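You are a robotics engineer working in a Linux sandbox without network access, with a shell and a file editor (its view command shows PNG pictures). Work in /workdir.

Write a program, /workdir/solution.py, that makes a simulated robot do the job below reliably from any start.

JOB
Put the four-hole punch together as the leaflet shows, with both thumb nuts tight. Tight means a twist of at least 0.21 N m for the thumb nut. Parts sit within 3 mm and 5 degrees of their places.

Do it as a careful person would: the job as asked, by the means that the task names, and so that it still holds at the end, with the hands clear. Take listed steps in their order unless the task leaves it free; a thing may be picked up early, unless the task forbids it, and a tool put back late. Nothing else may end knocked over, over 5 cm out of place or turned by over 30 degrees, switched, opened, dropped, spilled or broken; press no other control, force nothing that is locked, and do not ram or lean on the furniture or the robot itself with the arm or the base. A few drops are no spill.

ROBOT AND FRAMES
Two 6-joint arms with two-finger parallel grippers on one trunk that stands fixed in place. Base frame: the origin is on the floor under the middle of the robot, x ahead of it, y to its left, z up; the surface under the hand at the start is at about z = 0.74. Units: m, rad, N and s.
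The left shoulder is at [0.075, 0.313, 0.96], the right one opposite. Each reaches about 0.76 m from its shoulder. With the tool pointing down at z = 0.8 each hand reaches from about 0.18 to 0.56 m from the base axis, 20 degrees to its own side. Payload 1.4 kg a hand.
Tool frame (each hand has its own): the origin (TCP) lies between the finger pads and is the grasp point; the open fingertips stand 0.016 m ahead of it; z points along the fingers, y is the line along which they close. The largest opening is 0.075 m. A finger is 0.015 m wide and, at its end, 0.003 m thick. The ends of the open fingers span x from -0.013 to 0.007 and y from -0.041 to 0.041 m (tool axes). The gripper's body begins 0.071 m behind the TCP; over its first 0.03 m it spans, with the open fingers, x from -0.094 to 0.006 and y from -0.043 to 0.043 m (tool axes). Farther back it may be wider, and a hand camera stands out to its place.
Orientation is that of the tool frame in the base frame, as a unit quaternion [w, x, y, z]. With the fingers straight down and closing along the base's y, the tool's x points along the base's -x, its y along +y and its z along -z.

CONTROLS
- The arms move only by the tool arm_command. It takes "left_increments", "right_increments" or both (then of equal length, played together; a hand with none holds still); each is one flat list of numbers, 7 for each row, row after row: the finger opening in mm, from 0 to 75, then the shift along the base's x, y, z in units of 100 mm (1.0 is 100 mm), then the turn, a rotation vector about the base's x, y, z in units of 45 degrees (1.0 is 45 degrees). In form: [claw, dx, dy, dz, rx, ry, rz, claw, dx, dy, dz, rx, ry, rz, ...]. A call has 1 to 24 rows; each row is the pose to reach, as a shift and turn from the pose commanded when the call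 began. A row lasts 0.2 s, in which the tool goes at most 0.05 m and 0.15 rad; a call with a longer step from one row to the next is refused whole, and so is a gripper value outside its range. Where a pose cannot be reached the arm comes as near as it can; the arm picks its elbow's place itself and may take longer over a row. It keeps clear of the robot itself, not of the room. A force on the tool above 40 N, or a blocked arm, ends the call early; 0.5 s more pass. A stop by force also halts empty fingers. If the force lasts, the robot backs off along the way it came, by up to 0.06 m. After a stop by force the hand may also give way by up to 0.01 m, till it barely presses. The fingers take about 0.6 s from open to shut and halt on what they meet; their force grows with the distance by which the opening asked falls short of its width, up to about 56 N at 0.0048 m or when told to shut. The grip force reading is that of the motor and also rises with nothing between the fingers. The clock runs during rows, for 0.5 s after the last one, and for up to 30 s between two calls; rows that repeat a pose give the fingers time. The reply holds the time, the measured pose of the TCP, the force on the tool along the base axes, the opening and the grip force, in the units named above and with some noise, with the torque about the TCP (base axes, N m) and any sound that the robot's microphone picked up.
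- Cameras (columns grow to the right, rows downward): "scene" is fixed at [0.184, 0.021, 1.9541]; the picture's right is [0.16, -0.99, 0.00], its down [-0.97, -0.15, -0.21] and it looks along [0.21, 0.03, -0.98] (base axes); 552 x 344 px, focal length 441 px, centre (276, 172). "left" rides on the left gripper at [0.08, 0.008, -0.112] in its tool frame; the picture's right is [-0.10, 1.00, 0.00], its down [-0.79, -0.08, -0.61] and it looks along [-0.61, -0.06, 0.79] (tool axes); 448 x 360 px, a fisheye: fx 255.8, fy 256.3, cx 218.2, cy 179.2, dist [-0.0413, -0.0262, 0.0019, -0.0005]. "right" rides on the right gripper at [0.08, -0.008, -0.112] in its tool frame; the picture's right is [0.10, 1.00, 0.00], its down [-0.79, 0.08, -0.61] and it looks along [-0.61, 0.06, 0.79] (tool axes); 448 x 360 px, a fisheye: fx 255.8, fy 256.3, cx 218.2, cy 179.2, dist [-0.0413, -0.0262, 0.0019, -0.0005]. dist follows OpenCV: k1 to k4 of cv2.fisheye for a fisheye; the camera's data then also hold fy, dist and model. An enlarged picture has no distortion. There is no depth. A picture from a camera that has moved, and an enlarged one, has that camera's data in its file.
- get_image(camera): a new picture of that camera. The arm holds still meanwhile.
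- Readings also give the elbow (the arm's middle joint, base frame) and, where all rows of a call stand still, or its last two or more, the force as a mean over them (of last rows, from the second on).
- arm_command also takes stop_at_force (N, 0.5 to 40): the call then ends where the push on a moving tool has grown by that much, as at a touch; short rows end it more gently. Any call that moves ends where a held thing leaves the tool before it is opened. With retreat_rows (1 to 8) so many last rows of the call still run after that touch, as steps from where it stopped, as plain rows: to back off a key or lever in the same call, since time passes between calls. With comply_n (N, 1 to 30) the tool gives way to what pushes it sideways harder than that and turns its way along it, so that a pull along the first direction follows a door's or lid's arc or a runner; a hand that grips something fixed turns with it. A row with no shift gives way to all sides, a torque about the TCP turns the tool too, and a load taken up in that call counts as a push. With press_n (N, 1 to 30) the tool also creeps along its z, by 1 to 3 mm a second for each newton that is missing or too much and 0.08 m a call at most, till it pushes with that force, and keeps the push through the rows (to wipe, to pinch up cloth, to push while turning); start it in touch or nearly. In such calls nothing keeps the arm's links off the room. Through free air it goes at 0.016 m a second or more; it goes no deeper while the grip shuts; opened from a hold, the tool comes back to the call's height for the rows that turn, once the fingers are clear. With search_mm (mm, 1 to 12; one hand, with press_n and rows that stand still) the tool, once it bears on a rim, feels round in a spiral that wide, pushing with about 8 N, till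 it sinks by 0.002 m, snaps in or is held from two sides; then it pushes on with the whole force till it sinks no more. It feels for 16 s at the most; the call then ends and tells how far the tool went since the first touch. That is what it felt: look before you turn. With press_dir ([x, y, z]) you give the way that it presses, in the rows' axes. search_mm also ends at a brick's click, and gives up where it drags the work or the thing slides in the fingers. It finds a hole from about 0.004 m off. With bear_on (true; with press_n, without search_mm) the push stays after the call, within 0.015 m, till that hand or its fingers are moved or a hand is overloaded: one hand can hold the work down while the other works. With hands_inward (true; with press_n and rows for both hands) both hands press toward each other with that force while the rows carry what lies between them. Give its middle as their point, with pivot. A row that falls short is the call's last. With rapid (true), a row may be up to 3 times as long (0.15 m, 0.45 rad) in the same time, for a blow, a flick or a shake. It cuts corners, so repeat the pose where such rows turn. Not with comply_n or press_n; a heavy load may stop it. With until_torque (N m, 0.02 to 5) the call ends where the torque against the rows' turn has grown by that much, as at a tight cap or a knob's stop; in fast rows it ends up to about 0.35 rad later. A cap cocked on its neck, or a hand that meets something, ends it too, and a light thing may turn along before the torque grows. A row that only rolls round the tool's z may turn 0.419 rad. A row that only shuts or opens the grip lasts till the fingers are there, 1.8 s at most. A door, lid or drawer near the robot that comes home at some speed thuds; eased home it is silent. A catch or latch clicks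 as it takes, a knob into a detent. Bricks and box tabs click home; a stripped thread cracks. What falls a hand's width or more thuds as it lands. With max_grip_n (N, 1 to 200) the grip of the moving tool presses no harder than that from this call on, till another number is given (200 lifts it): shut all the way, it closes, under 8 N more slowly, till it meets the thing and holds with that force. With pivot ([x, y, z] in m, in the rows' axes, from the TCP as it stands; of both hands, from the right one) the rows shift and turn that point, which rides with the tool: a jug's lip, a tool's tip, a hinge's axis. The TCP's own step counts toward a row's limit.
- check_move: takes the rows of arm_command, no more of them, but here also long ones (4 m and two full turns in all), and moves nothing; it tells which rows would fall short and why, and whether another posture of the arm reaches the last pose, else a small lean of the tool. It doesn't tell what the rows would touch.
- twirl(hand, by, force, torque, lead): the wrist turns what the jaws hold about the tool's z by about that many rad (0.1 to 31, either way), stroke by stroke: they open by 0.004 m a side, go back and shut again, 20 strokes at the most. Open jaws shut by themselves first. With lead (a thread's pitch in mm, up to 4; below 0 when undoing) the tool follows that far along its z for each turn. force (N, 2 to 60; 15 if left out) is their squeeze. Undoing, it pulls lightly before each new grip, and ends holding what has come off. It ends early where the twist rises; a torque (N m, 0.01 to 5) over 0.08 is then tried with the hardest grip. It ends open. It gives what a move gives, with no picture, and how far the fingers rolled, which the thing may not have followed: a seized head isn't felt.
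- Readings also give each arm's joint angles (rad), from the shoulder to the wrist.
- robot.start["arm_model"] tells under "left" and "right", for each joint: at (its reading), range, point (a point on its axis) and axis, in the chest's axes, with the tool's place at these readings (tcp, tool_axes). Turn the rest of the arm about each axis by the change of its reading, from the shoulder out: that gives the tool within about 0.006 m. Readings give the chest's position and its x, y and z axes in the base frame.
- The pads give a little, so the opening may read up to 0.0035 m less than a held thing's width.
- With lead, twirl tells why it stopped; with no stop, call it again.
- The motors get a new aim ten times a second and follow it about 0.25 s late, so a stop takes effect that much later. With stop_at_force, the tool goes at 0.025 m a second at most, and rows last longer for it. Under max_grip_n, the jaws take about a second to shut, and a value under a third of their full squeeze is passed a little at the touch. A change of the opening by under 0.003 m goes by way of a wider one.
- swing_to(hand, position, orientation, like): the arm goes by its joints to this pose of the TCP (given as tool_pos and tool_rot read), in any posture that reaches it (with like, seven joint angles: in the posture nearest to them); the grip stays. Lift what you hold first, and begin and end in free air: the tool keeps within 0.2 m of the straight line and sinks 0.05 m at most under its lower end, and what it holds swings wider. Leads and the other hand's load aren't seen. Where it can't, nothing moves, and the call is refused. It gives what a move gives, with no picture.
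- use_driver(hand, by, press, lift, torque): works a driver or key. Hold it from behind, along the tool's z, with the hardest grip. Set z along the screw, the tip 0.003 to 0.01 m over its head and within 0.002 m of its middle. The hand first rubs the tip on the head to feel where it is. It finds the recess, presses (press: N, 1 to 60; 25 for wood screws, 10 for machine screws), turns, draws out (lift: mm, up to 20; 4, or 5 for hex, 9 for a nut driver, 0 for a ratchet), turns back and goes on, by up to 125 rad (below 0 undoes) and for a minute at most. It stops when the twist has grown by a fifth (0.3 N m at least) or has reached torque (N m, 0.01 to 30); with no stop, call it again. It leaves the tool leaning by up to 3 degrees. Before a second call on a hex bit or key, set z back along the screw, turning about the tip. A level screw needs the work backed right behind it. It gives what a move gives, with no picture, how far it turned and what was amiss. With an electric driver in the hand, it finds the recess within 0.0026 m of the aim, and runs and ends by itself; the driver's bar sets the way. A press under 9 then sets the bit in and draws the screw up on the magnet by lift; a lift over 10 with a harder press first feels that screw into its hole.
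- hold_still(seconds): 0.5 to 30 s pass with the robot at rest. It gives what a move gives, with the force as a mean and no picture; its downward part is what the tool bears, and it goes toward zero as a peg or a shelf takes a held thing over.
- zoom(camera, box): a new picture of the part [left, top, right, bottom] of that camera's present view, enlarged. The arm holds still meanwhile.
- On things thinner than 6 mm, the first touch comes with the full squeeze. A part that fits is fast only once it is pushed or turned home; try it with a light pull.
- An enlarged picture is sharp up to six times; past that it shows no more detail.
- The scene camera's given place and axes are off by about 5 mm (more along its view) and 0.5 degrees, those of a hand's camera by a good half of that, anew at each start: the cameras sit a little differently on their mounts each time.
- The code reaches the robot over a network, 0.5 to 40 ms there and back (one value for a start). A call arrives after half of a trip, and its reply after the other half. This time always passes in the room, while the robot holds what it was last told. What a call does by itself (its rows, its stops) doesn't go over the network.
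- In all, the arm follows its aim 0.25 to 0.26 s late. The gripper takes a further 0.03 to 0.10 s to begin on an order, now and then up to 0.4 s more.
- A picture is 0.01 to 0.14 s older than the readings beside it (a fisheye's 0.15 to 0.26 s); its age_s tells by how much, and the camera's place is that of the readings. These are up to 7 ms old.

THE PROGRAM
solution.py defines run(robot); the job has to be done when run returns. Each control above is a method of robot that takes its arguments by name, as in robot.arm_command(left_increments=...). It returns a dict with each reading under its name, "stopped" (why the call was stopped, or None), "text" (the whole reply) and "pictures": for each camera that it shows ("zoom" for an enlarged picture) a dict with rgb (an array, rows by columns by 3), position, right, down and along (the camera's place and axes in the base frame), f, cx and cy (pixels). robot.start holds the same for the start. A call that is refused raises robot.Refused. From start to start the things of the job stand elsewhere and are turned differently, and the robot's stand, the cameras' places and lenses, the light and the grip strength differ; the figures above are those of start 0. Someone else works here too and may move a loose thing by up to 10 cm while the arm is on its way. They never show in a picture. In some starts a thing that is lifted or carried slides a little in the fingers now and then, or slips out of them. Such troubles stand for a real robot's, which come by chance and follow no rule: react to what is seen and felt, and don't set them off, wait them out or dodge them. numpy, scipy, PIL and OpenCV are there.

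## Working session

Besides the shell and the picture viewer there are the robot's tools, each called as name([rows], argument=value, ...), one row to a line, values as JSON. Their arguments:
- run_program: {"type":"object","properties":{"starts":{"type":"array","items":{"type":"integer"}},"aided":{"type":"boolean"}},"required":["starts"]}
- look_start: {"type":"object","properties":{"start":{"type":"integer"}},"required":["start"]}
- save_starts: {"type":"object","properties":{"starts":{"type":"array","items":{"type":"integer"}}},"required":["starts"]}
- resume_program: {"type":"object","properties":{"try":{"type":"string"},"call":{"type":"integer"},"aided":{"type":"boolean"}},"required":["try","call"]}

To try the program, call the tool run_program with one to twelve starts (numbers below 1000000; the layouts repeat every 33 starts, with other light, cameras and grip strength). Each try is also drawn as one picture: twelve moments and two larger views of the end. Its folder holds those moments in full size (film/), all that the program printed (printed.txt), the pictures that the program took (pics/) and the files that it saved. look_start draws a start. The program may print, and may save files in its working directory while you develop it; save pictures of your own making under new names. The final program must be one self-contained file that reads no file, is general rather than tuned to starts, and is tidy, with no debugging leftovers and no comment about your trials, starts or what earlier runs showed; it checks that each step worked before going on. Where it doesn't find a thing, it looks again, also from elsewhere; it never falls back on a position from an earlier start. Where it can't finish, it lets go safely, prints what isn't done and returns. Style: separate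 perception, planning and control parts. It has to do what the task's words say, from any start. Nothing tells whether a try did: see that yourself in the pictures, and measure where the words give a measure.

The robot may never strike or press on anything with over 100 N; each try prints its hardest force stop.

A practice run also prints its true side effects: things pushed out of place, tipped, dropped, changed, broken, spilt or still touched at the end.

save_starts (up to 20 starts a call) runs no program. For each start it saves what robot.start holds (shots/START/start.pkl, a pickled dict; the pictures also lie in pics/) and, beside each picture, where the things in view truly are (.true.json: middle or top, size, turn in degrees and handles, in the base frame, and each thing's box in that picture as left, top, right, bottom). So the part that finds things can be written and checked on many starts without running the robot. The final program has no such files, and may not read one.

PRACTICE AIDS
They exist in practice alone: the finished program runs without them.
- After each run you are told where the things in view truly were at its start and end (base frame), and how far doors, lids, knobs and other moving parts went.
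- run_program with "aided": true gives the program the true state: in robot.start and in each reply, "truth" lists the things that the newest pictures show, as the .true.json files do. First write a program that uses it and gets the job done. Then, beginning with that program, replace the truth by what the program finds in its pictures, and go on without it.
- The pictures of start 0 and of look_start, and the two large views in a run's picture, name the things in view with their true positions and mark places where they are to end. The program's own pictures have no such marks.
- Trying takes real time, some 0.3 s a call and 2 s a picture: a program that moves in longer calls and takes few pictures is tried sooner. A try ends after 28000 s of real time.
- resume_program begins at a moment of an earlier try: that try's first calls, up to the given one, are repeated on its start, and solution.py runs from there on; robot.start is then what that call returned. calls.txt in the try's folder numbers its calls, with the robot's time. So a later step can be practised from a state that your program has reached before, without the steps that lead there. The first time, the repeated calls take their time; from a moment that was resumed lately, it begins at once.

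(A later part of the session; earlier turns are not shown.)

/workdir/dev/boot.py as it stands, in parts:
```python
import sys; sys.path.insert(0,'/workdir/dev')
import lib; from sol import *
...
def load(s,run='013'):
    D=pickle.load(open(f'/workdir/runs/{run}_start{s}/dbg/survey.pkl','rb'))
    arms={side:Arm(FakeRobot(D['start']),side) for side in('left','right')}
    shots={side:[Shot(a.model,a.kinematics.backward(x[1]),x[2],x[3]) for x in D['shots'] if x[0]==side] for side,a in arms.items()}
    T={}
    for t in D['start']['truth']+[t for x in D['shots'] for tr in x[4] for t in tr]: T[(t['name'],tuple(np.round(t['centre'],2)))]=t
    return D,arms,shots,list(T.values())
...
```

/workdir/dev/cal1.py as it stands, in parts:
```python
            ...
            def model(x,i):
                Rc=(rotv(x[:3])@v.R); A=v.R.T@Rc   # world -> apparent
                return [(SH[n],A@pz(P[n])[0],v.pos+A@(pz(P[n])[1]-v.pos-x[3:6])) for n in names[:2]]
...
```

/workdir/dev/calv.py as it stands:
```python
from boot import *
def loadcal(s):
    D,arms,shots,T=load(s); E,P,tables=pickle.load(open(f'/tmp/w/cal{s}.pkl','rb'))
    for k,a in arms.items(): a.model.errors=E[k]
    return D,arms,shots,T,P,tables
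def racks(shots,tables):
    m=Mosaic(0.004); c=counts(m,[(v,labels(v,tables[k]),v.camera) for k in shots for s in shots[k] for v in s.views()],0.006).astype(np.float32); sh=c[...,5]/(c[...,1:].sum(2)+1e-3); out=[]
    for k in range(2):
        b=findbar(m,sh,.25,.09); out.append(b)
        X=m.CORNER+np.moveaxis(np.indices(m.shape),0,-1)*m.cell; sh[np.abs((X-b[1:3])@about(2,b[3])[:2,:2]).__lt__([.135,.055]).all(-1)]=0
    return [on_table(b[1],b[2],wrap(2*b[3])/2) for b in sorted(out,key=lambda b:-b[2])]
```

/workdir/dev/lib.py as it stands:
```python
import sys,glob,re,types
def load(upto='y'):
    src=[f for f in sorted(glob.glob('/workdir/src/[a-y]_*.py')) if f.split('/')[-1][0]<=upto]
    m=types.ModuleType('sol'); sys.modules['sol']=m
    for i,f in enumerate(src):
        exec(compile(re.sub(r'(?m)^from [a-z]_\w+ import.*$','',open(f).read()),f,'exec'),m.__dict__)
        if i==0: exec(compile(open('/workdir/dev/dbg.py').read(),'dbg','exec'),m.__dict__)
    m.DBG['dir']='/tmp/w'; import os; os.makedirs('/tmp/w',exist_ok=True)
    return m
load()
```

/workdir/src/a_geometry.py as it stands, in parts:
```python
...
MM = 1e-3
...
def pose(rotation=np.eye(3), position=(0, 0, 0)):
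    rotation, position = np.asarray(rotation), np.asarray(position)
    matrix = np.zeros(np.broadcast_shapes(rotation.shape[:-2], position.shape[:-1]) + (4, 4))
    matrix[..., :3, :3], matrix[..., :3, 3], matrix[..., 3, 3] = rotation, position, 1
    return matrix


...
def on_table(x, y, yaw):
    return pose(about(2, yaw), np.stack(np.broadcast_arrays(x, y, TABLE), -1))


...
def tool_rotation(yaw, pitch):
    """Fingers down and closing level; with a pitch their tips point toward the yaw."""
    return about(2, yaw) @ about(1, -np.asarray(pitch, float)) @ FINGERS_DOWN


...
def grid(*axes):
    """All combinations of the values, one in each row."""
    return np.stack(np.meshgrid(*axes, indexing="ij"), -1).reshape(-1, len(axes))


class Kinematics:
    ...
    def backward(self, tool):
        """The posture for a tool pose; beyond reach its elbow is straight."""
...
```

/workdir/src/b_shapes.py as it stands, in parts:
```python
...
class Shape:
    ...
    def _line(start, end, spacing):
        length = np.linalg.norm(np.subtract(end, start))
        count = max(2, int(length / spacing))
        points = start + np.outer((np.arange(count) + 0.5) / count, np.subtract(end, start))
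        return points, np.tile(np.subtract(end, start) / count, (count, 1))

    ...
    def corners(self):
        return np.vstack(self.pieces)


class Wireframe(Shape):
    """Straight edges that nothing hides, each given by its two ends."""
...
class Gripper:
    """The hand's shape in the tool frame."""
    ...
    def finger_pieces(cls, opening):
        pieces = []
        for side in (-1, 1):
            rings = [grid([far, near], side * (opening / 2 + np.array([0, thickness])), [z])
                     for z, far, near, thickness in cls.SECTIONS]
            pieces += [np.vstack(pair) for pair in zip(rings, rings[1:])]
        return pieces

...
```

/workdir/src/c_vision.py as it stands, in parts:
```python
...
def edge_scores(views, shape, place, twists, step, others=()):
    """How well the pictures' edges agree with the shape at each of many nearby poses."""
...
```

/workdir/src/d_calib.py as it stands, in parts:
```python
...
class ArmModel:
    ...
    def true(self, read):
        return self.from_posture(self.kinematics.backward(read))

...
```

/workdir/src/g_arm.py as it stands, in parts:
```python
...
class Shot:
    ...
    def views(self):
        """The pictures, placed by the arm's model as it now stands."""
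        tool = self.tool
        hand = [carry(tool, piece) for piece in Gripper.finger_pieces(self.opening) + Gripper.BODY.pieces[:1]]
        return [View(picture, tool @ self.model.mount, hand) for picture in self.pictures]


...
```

```bash
cd /workdir && python3 -c "
import pickle,numpy as np
np.set_printoptions(precision=1,suppress=True,linewidth=300)
for ax,R in zip((3,4,5,2),pickle.load(open('runs/017_start8/dbg/ramp.pkl','rb'))):
    print('cmd',' '.join('%.1f'%x for x in R[:,0]))
    for k in sorted({ax,3,5} if ax!=4 else {4}): print(' ',k,' '.join('%.1f'%x for x in R[:,1+k]))"
```

```text
cmd 0.3 0.6 0.9 1.2 1.5 1.8 2.1 2.4 2.7 3.0 3.3 3.6 3.9 4.2 4.5 4.8 4.5 4.2 3.9 3.6 3.3 3.0 2.7 2.4 2.1 1.8 1.5 1.2 0.9 0.6 0.3 0.0 -0.3 -0.6 -0.9 -1.2 -1.5 -1.8 -2.1 -2.4
  3 -0.1 -0.1 0.0 0.0 0.0 0.2 1.8 1.8 3.1 3.1 3.5 3.6 4.1 4.8 4.8 5.4 5.4 5.4 5.4 5.4 5.0 5.0 4.6 4.6 4.5 2.9 3.0 3.0 0.6 0.8 0.6 0.6 -1.4 -1.1 -1.5 -1.5 -2.3 -2.3 -2.3 -3.0
  5 -0.1 -0.1 -0.1 -0.1 -0.1 -0.0 0.1 0.1 0.1 0.1 0.4 0.4 1.1 -0.1 -0.1 0.2 0.2 0.2 0.2 0.2 -0.1 -0.1 -0.4 -0.4 -0.4 -0.9 -1.3 -1.3 -2.6 -2.5 -2.7 -2.7 -2.8 -2.6 -2.8 -2.8 -2.6 -2.6 -2.6 -2.4
cmd 0.3 0.6 0.9 1.2 1.5 1.8 2.1 2.4 2.7 3.0 3.3 3.6 3.9 4.2 4.5 4.8 4.5 4.2 3.9 3.6 3.3 3.0 2.7 2.4 2.1 1.8 1.5 1.2 0.9 0.6 0.3 0.0 -0.3 -0.6 -0.9 -1.2 -1.5 -1.8 -2.1 -2.4
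  4 0.2 0.6 0.6 0.8 0.7 1.3 1.7 1.7 2.8 2.8 2.8 2.8 3.5 3.5 4.7 4.7 4.7 4.9 4.6 4.2 4.2 3.6 3.9 3.9 3.2 3.3 3.3 2.7 2.8 2.7 1.5 1.7 1.6 0.2 0.5 0.5 0.5 0.2 0.3 0.3
cmd 0.3 0.6 0.9 1.2 1.5 1.8 2.1 2.4 2.7 3.0 3.3 3.6 3.9 4.2 4.5 4.8 4.5 4.2 3.9 3.6 3.3 3.0 2.7 2.4 2.1 1.8 1.5 1.2 0.9 0.6 0.3 0.0 -0.3 -0.6 -0.9 -1.2 -1.5 -1.8 -2.1 -2.4
  3 0.1 0.1 -0.0 -0.3 -0.3 -0.3 -0.3 -0.1 -0.3 -0.1 -0.2 -0.1 -0.1 -0.1 -0.2 -0.8 -0.7 -0.7 -0.6 -0.6 -0.7 -0.6 -0.6 -0.6 -0.6 -0.4 -0.4 -0.4 -0.4 -0.6 -0.6 -0.6 -0.6 -0.6 -0.3 -0.2 -0.2 -0.2 -0.6 -0.3
  5 0.1 0.1 0.6 0.3 0.4 0.4 0.4 0.9 1.0 1.1 1.7 1.7 1.7 1.8 1.9 2.2 2.1 2.1 2.1 2.2 2.2 2.2 2.2 2.2 2.2 2.0 2.2 2.2 2.2 1.2 1.1 1.1 1.1 1.1 1.0 1.0 1.0 1.0 -0.1 -0.1
cmd 2.0 4.0 6.0 8.0 10.0 12.0 14.0 16.0 18.0 20.0 22.0 24.0 26.0 28.0 30.0 32.0 30.0 28.0 26.0 24.0 22.0 20.0 18.0 16.0 14.0 12.0 10.0 8.0 6.0 4.0 2.0 0.0 -2.0 -4.0 -6.0 -8.0 -10.0 -12.0 -14.0 -16.0
  2 -0.7 -1.9 3.9 3.5 3.6 3.5 8.7 8.6 8.7 12.9 12.8 16.8 16.6 19.1 18.9 19.3 19.3 19.3 19.4 19.3 18.0 18.2 18.2 18.2 12.1 11.8 11.9 11.2 5.3 6.4 6.4 6.3 2.5 2.6 -4.3 -2.6 -5.2 -7.1 -7.2 -11.5
  3 0.1 0.0 0.1 0.4 0.4 0.2 0.2 0.1 0.1 0.4 0.4 0.4 0.4 0.3 0.3 0.3 0.3 0.3 0.3 0.1 -0.0 0.0 0.0 0.0 -0.0 -0.0 -0.0 -0.1 0.1 0.2 0.2 0.2 0.1 0.0 0.2 -0.2 0.3 0.2 0.1 0.1
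  5 0.1 0.2 1.0 1.0 1.0 1.1 1.0 1.0 1.0 0.8 0.8 1.0 1.0 1.0 1.0 1.1 1.1 1.1 1.1 0.9 0.9 0.9 0.9 0.9 0.8 1.0 0.9 1.0 1.0 0.9 0.9 0.9 0.8 0.9 0.5 0.8 0.8 0.9 0.8 1.0
```

```bash
cd /workdir/dev && cat > /tmp/v10.py <<'E'
import sys; sys.path.insert(0,'/workdir/dev')
from pfit import *
import json
np.set_printoptions(precision=3)
D,arms,shots,T,P,tables=loadcal(0)
for a in arms.values(): K=a.kinematics; print(K.low,K.high,K.upper,K.fore,K.bend,K.drop,K.tool,K.offset)
X=[t['centre'] for f in glob.glob('/workdir/shots/*/pics/*.true.json') for t in (lambda j:j if isinstance(j,list) else j.get('things',[]))(json.load(open(f))) if max(t['size'])<.06]
X=np.array(X); print(len(X),X.min(0),X.max(0),np.percentile(X[:,0],[1,3,97,99]),np.percentile(X[:,1],[1,3,97,99]))
V=[v for k in shots for sh in shots[k] for v in sh.views()]
best=[]
for zt in range(-20,90,6):
  for x in range(100,200,4):
    W=Wireframe([]); W._fixed_edges=[W._line(np.array([x,-250,zt])*MM,np.array([x,250,zt])*MM,.01)]
    best.append((edge_scores(V,W,on_table(0,0,0),np.zeros((1,6)),.004)[0],x,zt))
print(sorted(best)[::-1][:8])
b=sorted(best)[-1]; best=[]
for y in range(300,480,4):
    W=Wireframe([]); W._fixed_edges=[W._line(np.array([b[1]-100,s*y,b[2]])*MM,np.array([b[1],s*y,b[2]])*MM,.005) for s in(1,-1)]
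    best.append((edge_scores(V,W,on_table(0,0,0),np.zeros((1,6)),.004)[0],y))
print(sorted(best)[::-1][:4])
E
OMP_NUM_THREADS=1 python3 /tmp/v10.py | sed 's/np.float64//g'
```

```text
[-3.019 -1.536 -0.206 -1.536 -1.536 -2.059] [2.583 2.059 2.814 1.536 1.536 2.059] 0.26399278397520237 0.25218923034892293 0.2404571455560749 0.07398834402623632 [0.044 0.    0.166] 0.019990472416805162
[-2.583 -1.536 -0.205 -1.536 -1.536 -2.059] [3.019 2.059 2.814 1.536 1.536 2.059] 0.26398289090201615 0.25226933588200656 0.240059364739182 0.07396925342861285 [ 0.044 -0.     0.166] 0.02001412033004142
834 [ 0.18  -0.657  0.746] [0.785 0.575 0.77 ] [0.19  0.23  0.704 0.755] [-0.611 -0.502  0.514  0.549]
[((0.7158611535050408), 164, 64), ((0.6917492937435715), 164, 70), ((0.6899398417543041), 160, 52), ((0.6776618257697345), 168, 76), ((0.6697545757390739), 160, 58), ((0.6628664668667117), 168, 82), ((0.6147205689921782), 156, 46), ((0.6143052396577592), 156, 40)]
[((0.3266823836796478), 428), ((0.2894531072527867), 424), ((0.275566508918151), 440), ((0.2646526080627813), 432)]
```

```bash
cd /workdir/dev && cat > /tmp/v11.py <<'E'
import sys; sys.path.insert(0,'/workdir/dev')
from boot import *
D,arms,shots,T=load(0); a=arms['left']; K=a.kinematics; S=K.shoulder; rng=np.random.default_rng(1)
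C=grid(np.arange(-1.2,1.25,.1),np.arange(.24,.57,.04),[.9,.94,.98],np.arange(-1.2,1.3,.3),np.arange(-.3,.55,.1))
Tp=pose(tool_rotation(C[:,0]+C[:,3],C[:,4]),np.c_[S[0]+C[:,1]*np.cos(C[:,0]),S[1]+C[:,1]*np.sin(C[:,0]),C[:,2]]); q=K.backward(Tp)
H=np.vstack([Gripper.BODY.corners[::6]]+Gripper.finger_pieces(.075)); P=np.einsum('nij,pj->npi',Tp[:,:3,:3],H)+Tp[:,None,:3,3]
ok=(q[:,2]>.65)&(q<K.high-.08).all(1)&(q>K.low+.08).all(1)&(P[...,0]<.56+(P[...,2]-.74)*.546).all(1)&(P[...,2]>.87).all(1)&(P[...,0]>.17).all(1)&(P[...,1]>-.12).all(1)
C,Tp=C[ok],Tp[ok]; print(len(C)); cam=Tp@a.model.mount
xs,ys=np.arange(.18,.79,.04),np.arange(-.68,.69,.04); G=grid(xs,ys,[.755]); d=G[None]-cam[:,None,:3,3]; l=np.einsum('nij,npi->npj',cam[:,:3,:3],d); u=l[...,:2]/l[...,2:]; r=np.linalg.norm(d,axis=2)
vis=(l[...,2]>0)&(abs(u[...,0])<.82)&(u[...,1]>-.62)&(u[...,1]<-.14+.3*(abs(u[...,0])>.5))&(-d[...,2]/r>.45)
W=(vis*np.clip((.5-r)/.15,0,1)).astype(np.float32).reshape(len(C),len(xs),len(ys)); dirs=(d[...,:2]/r[...,None]).astype(np.float32).reshape(len(C),len(xs),len(ys),2)
W2=W+W[:,:,::-1]; m=lambda A:A+A[:,:,::-1]*np.float32([1,-1]); D1=m(W[...,None]*dirs); D2=W*(dirs**2).sum(-1); D2=D2+D2[:,:,::-1]
def val(w,d1,d2):
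    var=d2/(w+1e-3)-((d1/(w[...,None]+1e-3))**2).sum(-1); return -(np.exp(-w/1.3)+.4*np.exp(-np.sqrt(np.maximum(var,0))/.15)).sum((-1,-2))
sel=list(rng.integers(len(C),size=10))
for it in range(5):
    for i in range(10):
        o=sel[:i]+sel[i+1:]; sel[i]=int(val(W2[o].sum(0)+W2,D1[o].sum(0)+D1,D2[o].sum(0)+D2).argmax())
np.set_printoptions(precision=2); print(C[sel][np.argsort(-C[sel,0])]); print(np.round(W2[sel].sum(0)[::-1,len(ys)//2:][:,::-1]).astype(int))
E
OMP_NUM_THREADS=1 python3 /tmp/v11.py
```

```text
23851
[[ 0.8   0.32  0.9  -1.2   0.4 ]
 [ 0.7   0.24  0.94 -0.6  -0.1 ]
 [ 0.6   0.48  0.94 -1.2   0.5 ]
 [ 0.5   0.44  0.94  1.2   0.3 ]
 [ 0.2   0.28  0.9   1.2   0.5 ]
 [ 0.2   0.52  0.94 -0.3   0.5 ]
 [-0.2   0.48  0.94  0.3   0.5 ]
 [-0.5   0.32  0.9   0.3   0.5 ]
 [-0.6   0.52  0.94 -0.6   0.5 ]
 [-0.8   0.32  0.94  0.9  -0.3 ]]
[[0 0 0 0 0 1 1 1 1 1 1 1 1 0 0 1 1 0]
 [0 1 1 1 1 1 1 1 1 1 1 1 1 1 1 1 1 2]
 [1 1 1 1 1 1 2 1 2 2 2 1 1 2 1 1 2 3]
 [1 1 2 2 2 2 2 2 2 2 2 2 2 2 2 2 2 3]
 [1 2 2 2 2 1 2 2 2 2 2 2 2 2 2 2 2 2]
 [1 2 2 2 2 1 1 2 2 2 1 3 3 2 2 2 2 0]
 [1 1 2 2 2 2 2 2 1 1 1 1 1 2 2 1 1 0]
 [1 2 2 1 2 2 2 2 2 1 1 1 2 2 2 2 2 1]
 [2 2 2 2 3 2 2 2 2 2 1 1 2 2 2 3 2 2]
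 [2 2 2 2 3 2 3 2 2 2 2 2 2 2 3 3 2 2]
 [2 2 2 2 3 2 2 3 2 0 1 2 2 3 3 3 2 2]
 [1 2 2 3 3 2 2 2 1 1 1 2 2 1 2 2 2 2]
 [1 2 2 3 4 3 3 3 2 3 2 2 2 2 2 2 2 2]
 [1 1 2 3 3 3 3 3 2 2 3 2 1 2 2 2 2 2]
 [1 1 2 2 2 2 2 2 2 1 2 2 1 2 2 2 2 2]
 [0 1 2 2 2 2 2 1 1 1 2 2 1 2 2 2 2 2]]
```

```bash
cd /workdir/dev && sed -i 's/(abs(u\[...,0\])<.82)&(u\[...,1\]>-.62)&(u\[...,1\]<-.14+.3\*(abs(u\[...,0\])>.5))/(abs(u[...,0])<1.05)\&(u[...,1]>-.82)\&(u[...,1]<-.1+.3*((abs(u[...,0])>.45)|(abs(u[...,0])<.15)))/; s/(.5-r)\/.15/(.55-r)\/.15/; s/size=10/size=12/; s/range(10)/range(12)/; s/np.exp(-w\/1.3)/np.exp(-w\/1.8)/' /tmp/v11.py && OMP_NUM_THREADS=1 python3 /tmp/v11.py
```

```text
23851
[[ 0.9   0.24  0.9  -1.2   0.2 ]
 [ 0.7   0.24  0.94 -0.6   0.1 ]
 [ 0.5   0.48  0.9  -1.2   0.3 ]
 [ 0.5   0.4   0.94 -1.2  -0.1 ]
 [ 0.3   0.48  0.94  1.2   0.5 ]
 [ 0.3   0.52  0.94 -0.6   0.5 ]
 [ 0.3   0.36  0.94  0.9   0.1 ]
 [-0.2   0.52  0.94  0.3   0.5 ]
 [-0.2   0.44  0.94 -1.2   0.1 ]
 [-0.2   0.36  0.9   1.2   0.2 ]
 [-0.5   0.48  0.94 -0.9   0.4 ]
 [-0.8   0.32  0.98  0.9  -0.1 ]]
[[2 2 2 2 3 2 1 2 2 2 2 2 2 2 2 2 3 3]
 [2 3 3 3 4 3 3 2 3 3 3 3 3 3 3 4 4 4]
 [3 3 3 4 4 4 3 3 3 3 4 4 3 4 4 4 4 4]
 [2 4 4 4 4 3 4 4 4 4 4 4 4 4 4 4 4 4]
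 [3 3 4 4 4 4 6 5 4 4 4 4 4 4 4 3 4 4]
 [3 3 3 3 2 4 6 6 6 3 4 5 4 4 4 5 4 4]
 [2 4 4 4 3 4 4 5 4 4 4 3 4 4 3 4 4 4]
 [3 3 4 4 5 5 5 5 5 4 4 4 3 3 4 4 4 4]
 [3 3 4 4 5 5 5 5 4 4 4 4 4 4 4 4 5 4]
 [2 4 3 3 4 5 5 5 4 4 4 4 4 4 4 4 3 2]
 [2 3 3 3 4 6 5 5 5 3 5 6 6 5 4 5 4 4]
 [2 3 3 5 6 6 6 6 6 5 5 7 5 5 5 4 4 4]
 [3 3 4 4 6 5 5 5 4 4 5 5 5 5 4 4 5 5]
 [3 3 4 4 5 5 5 5 5 5 5 5 5 4 4 4 5 5]
 [2 3 4 3 4 4 5 4 5 5 4 4 5 4 4 3 4 5]
 [1 2 2 3 3 3 3 3 3 4 3 3 3 3 3 3 2 2]]
```

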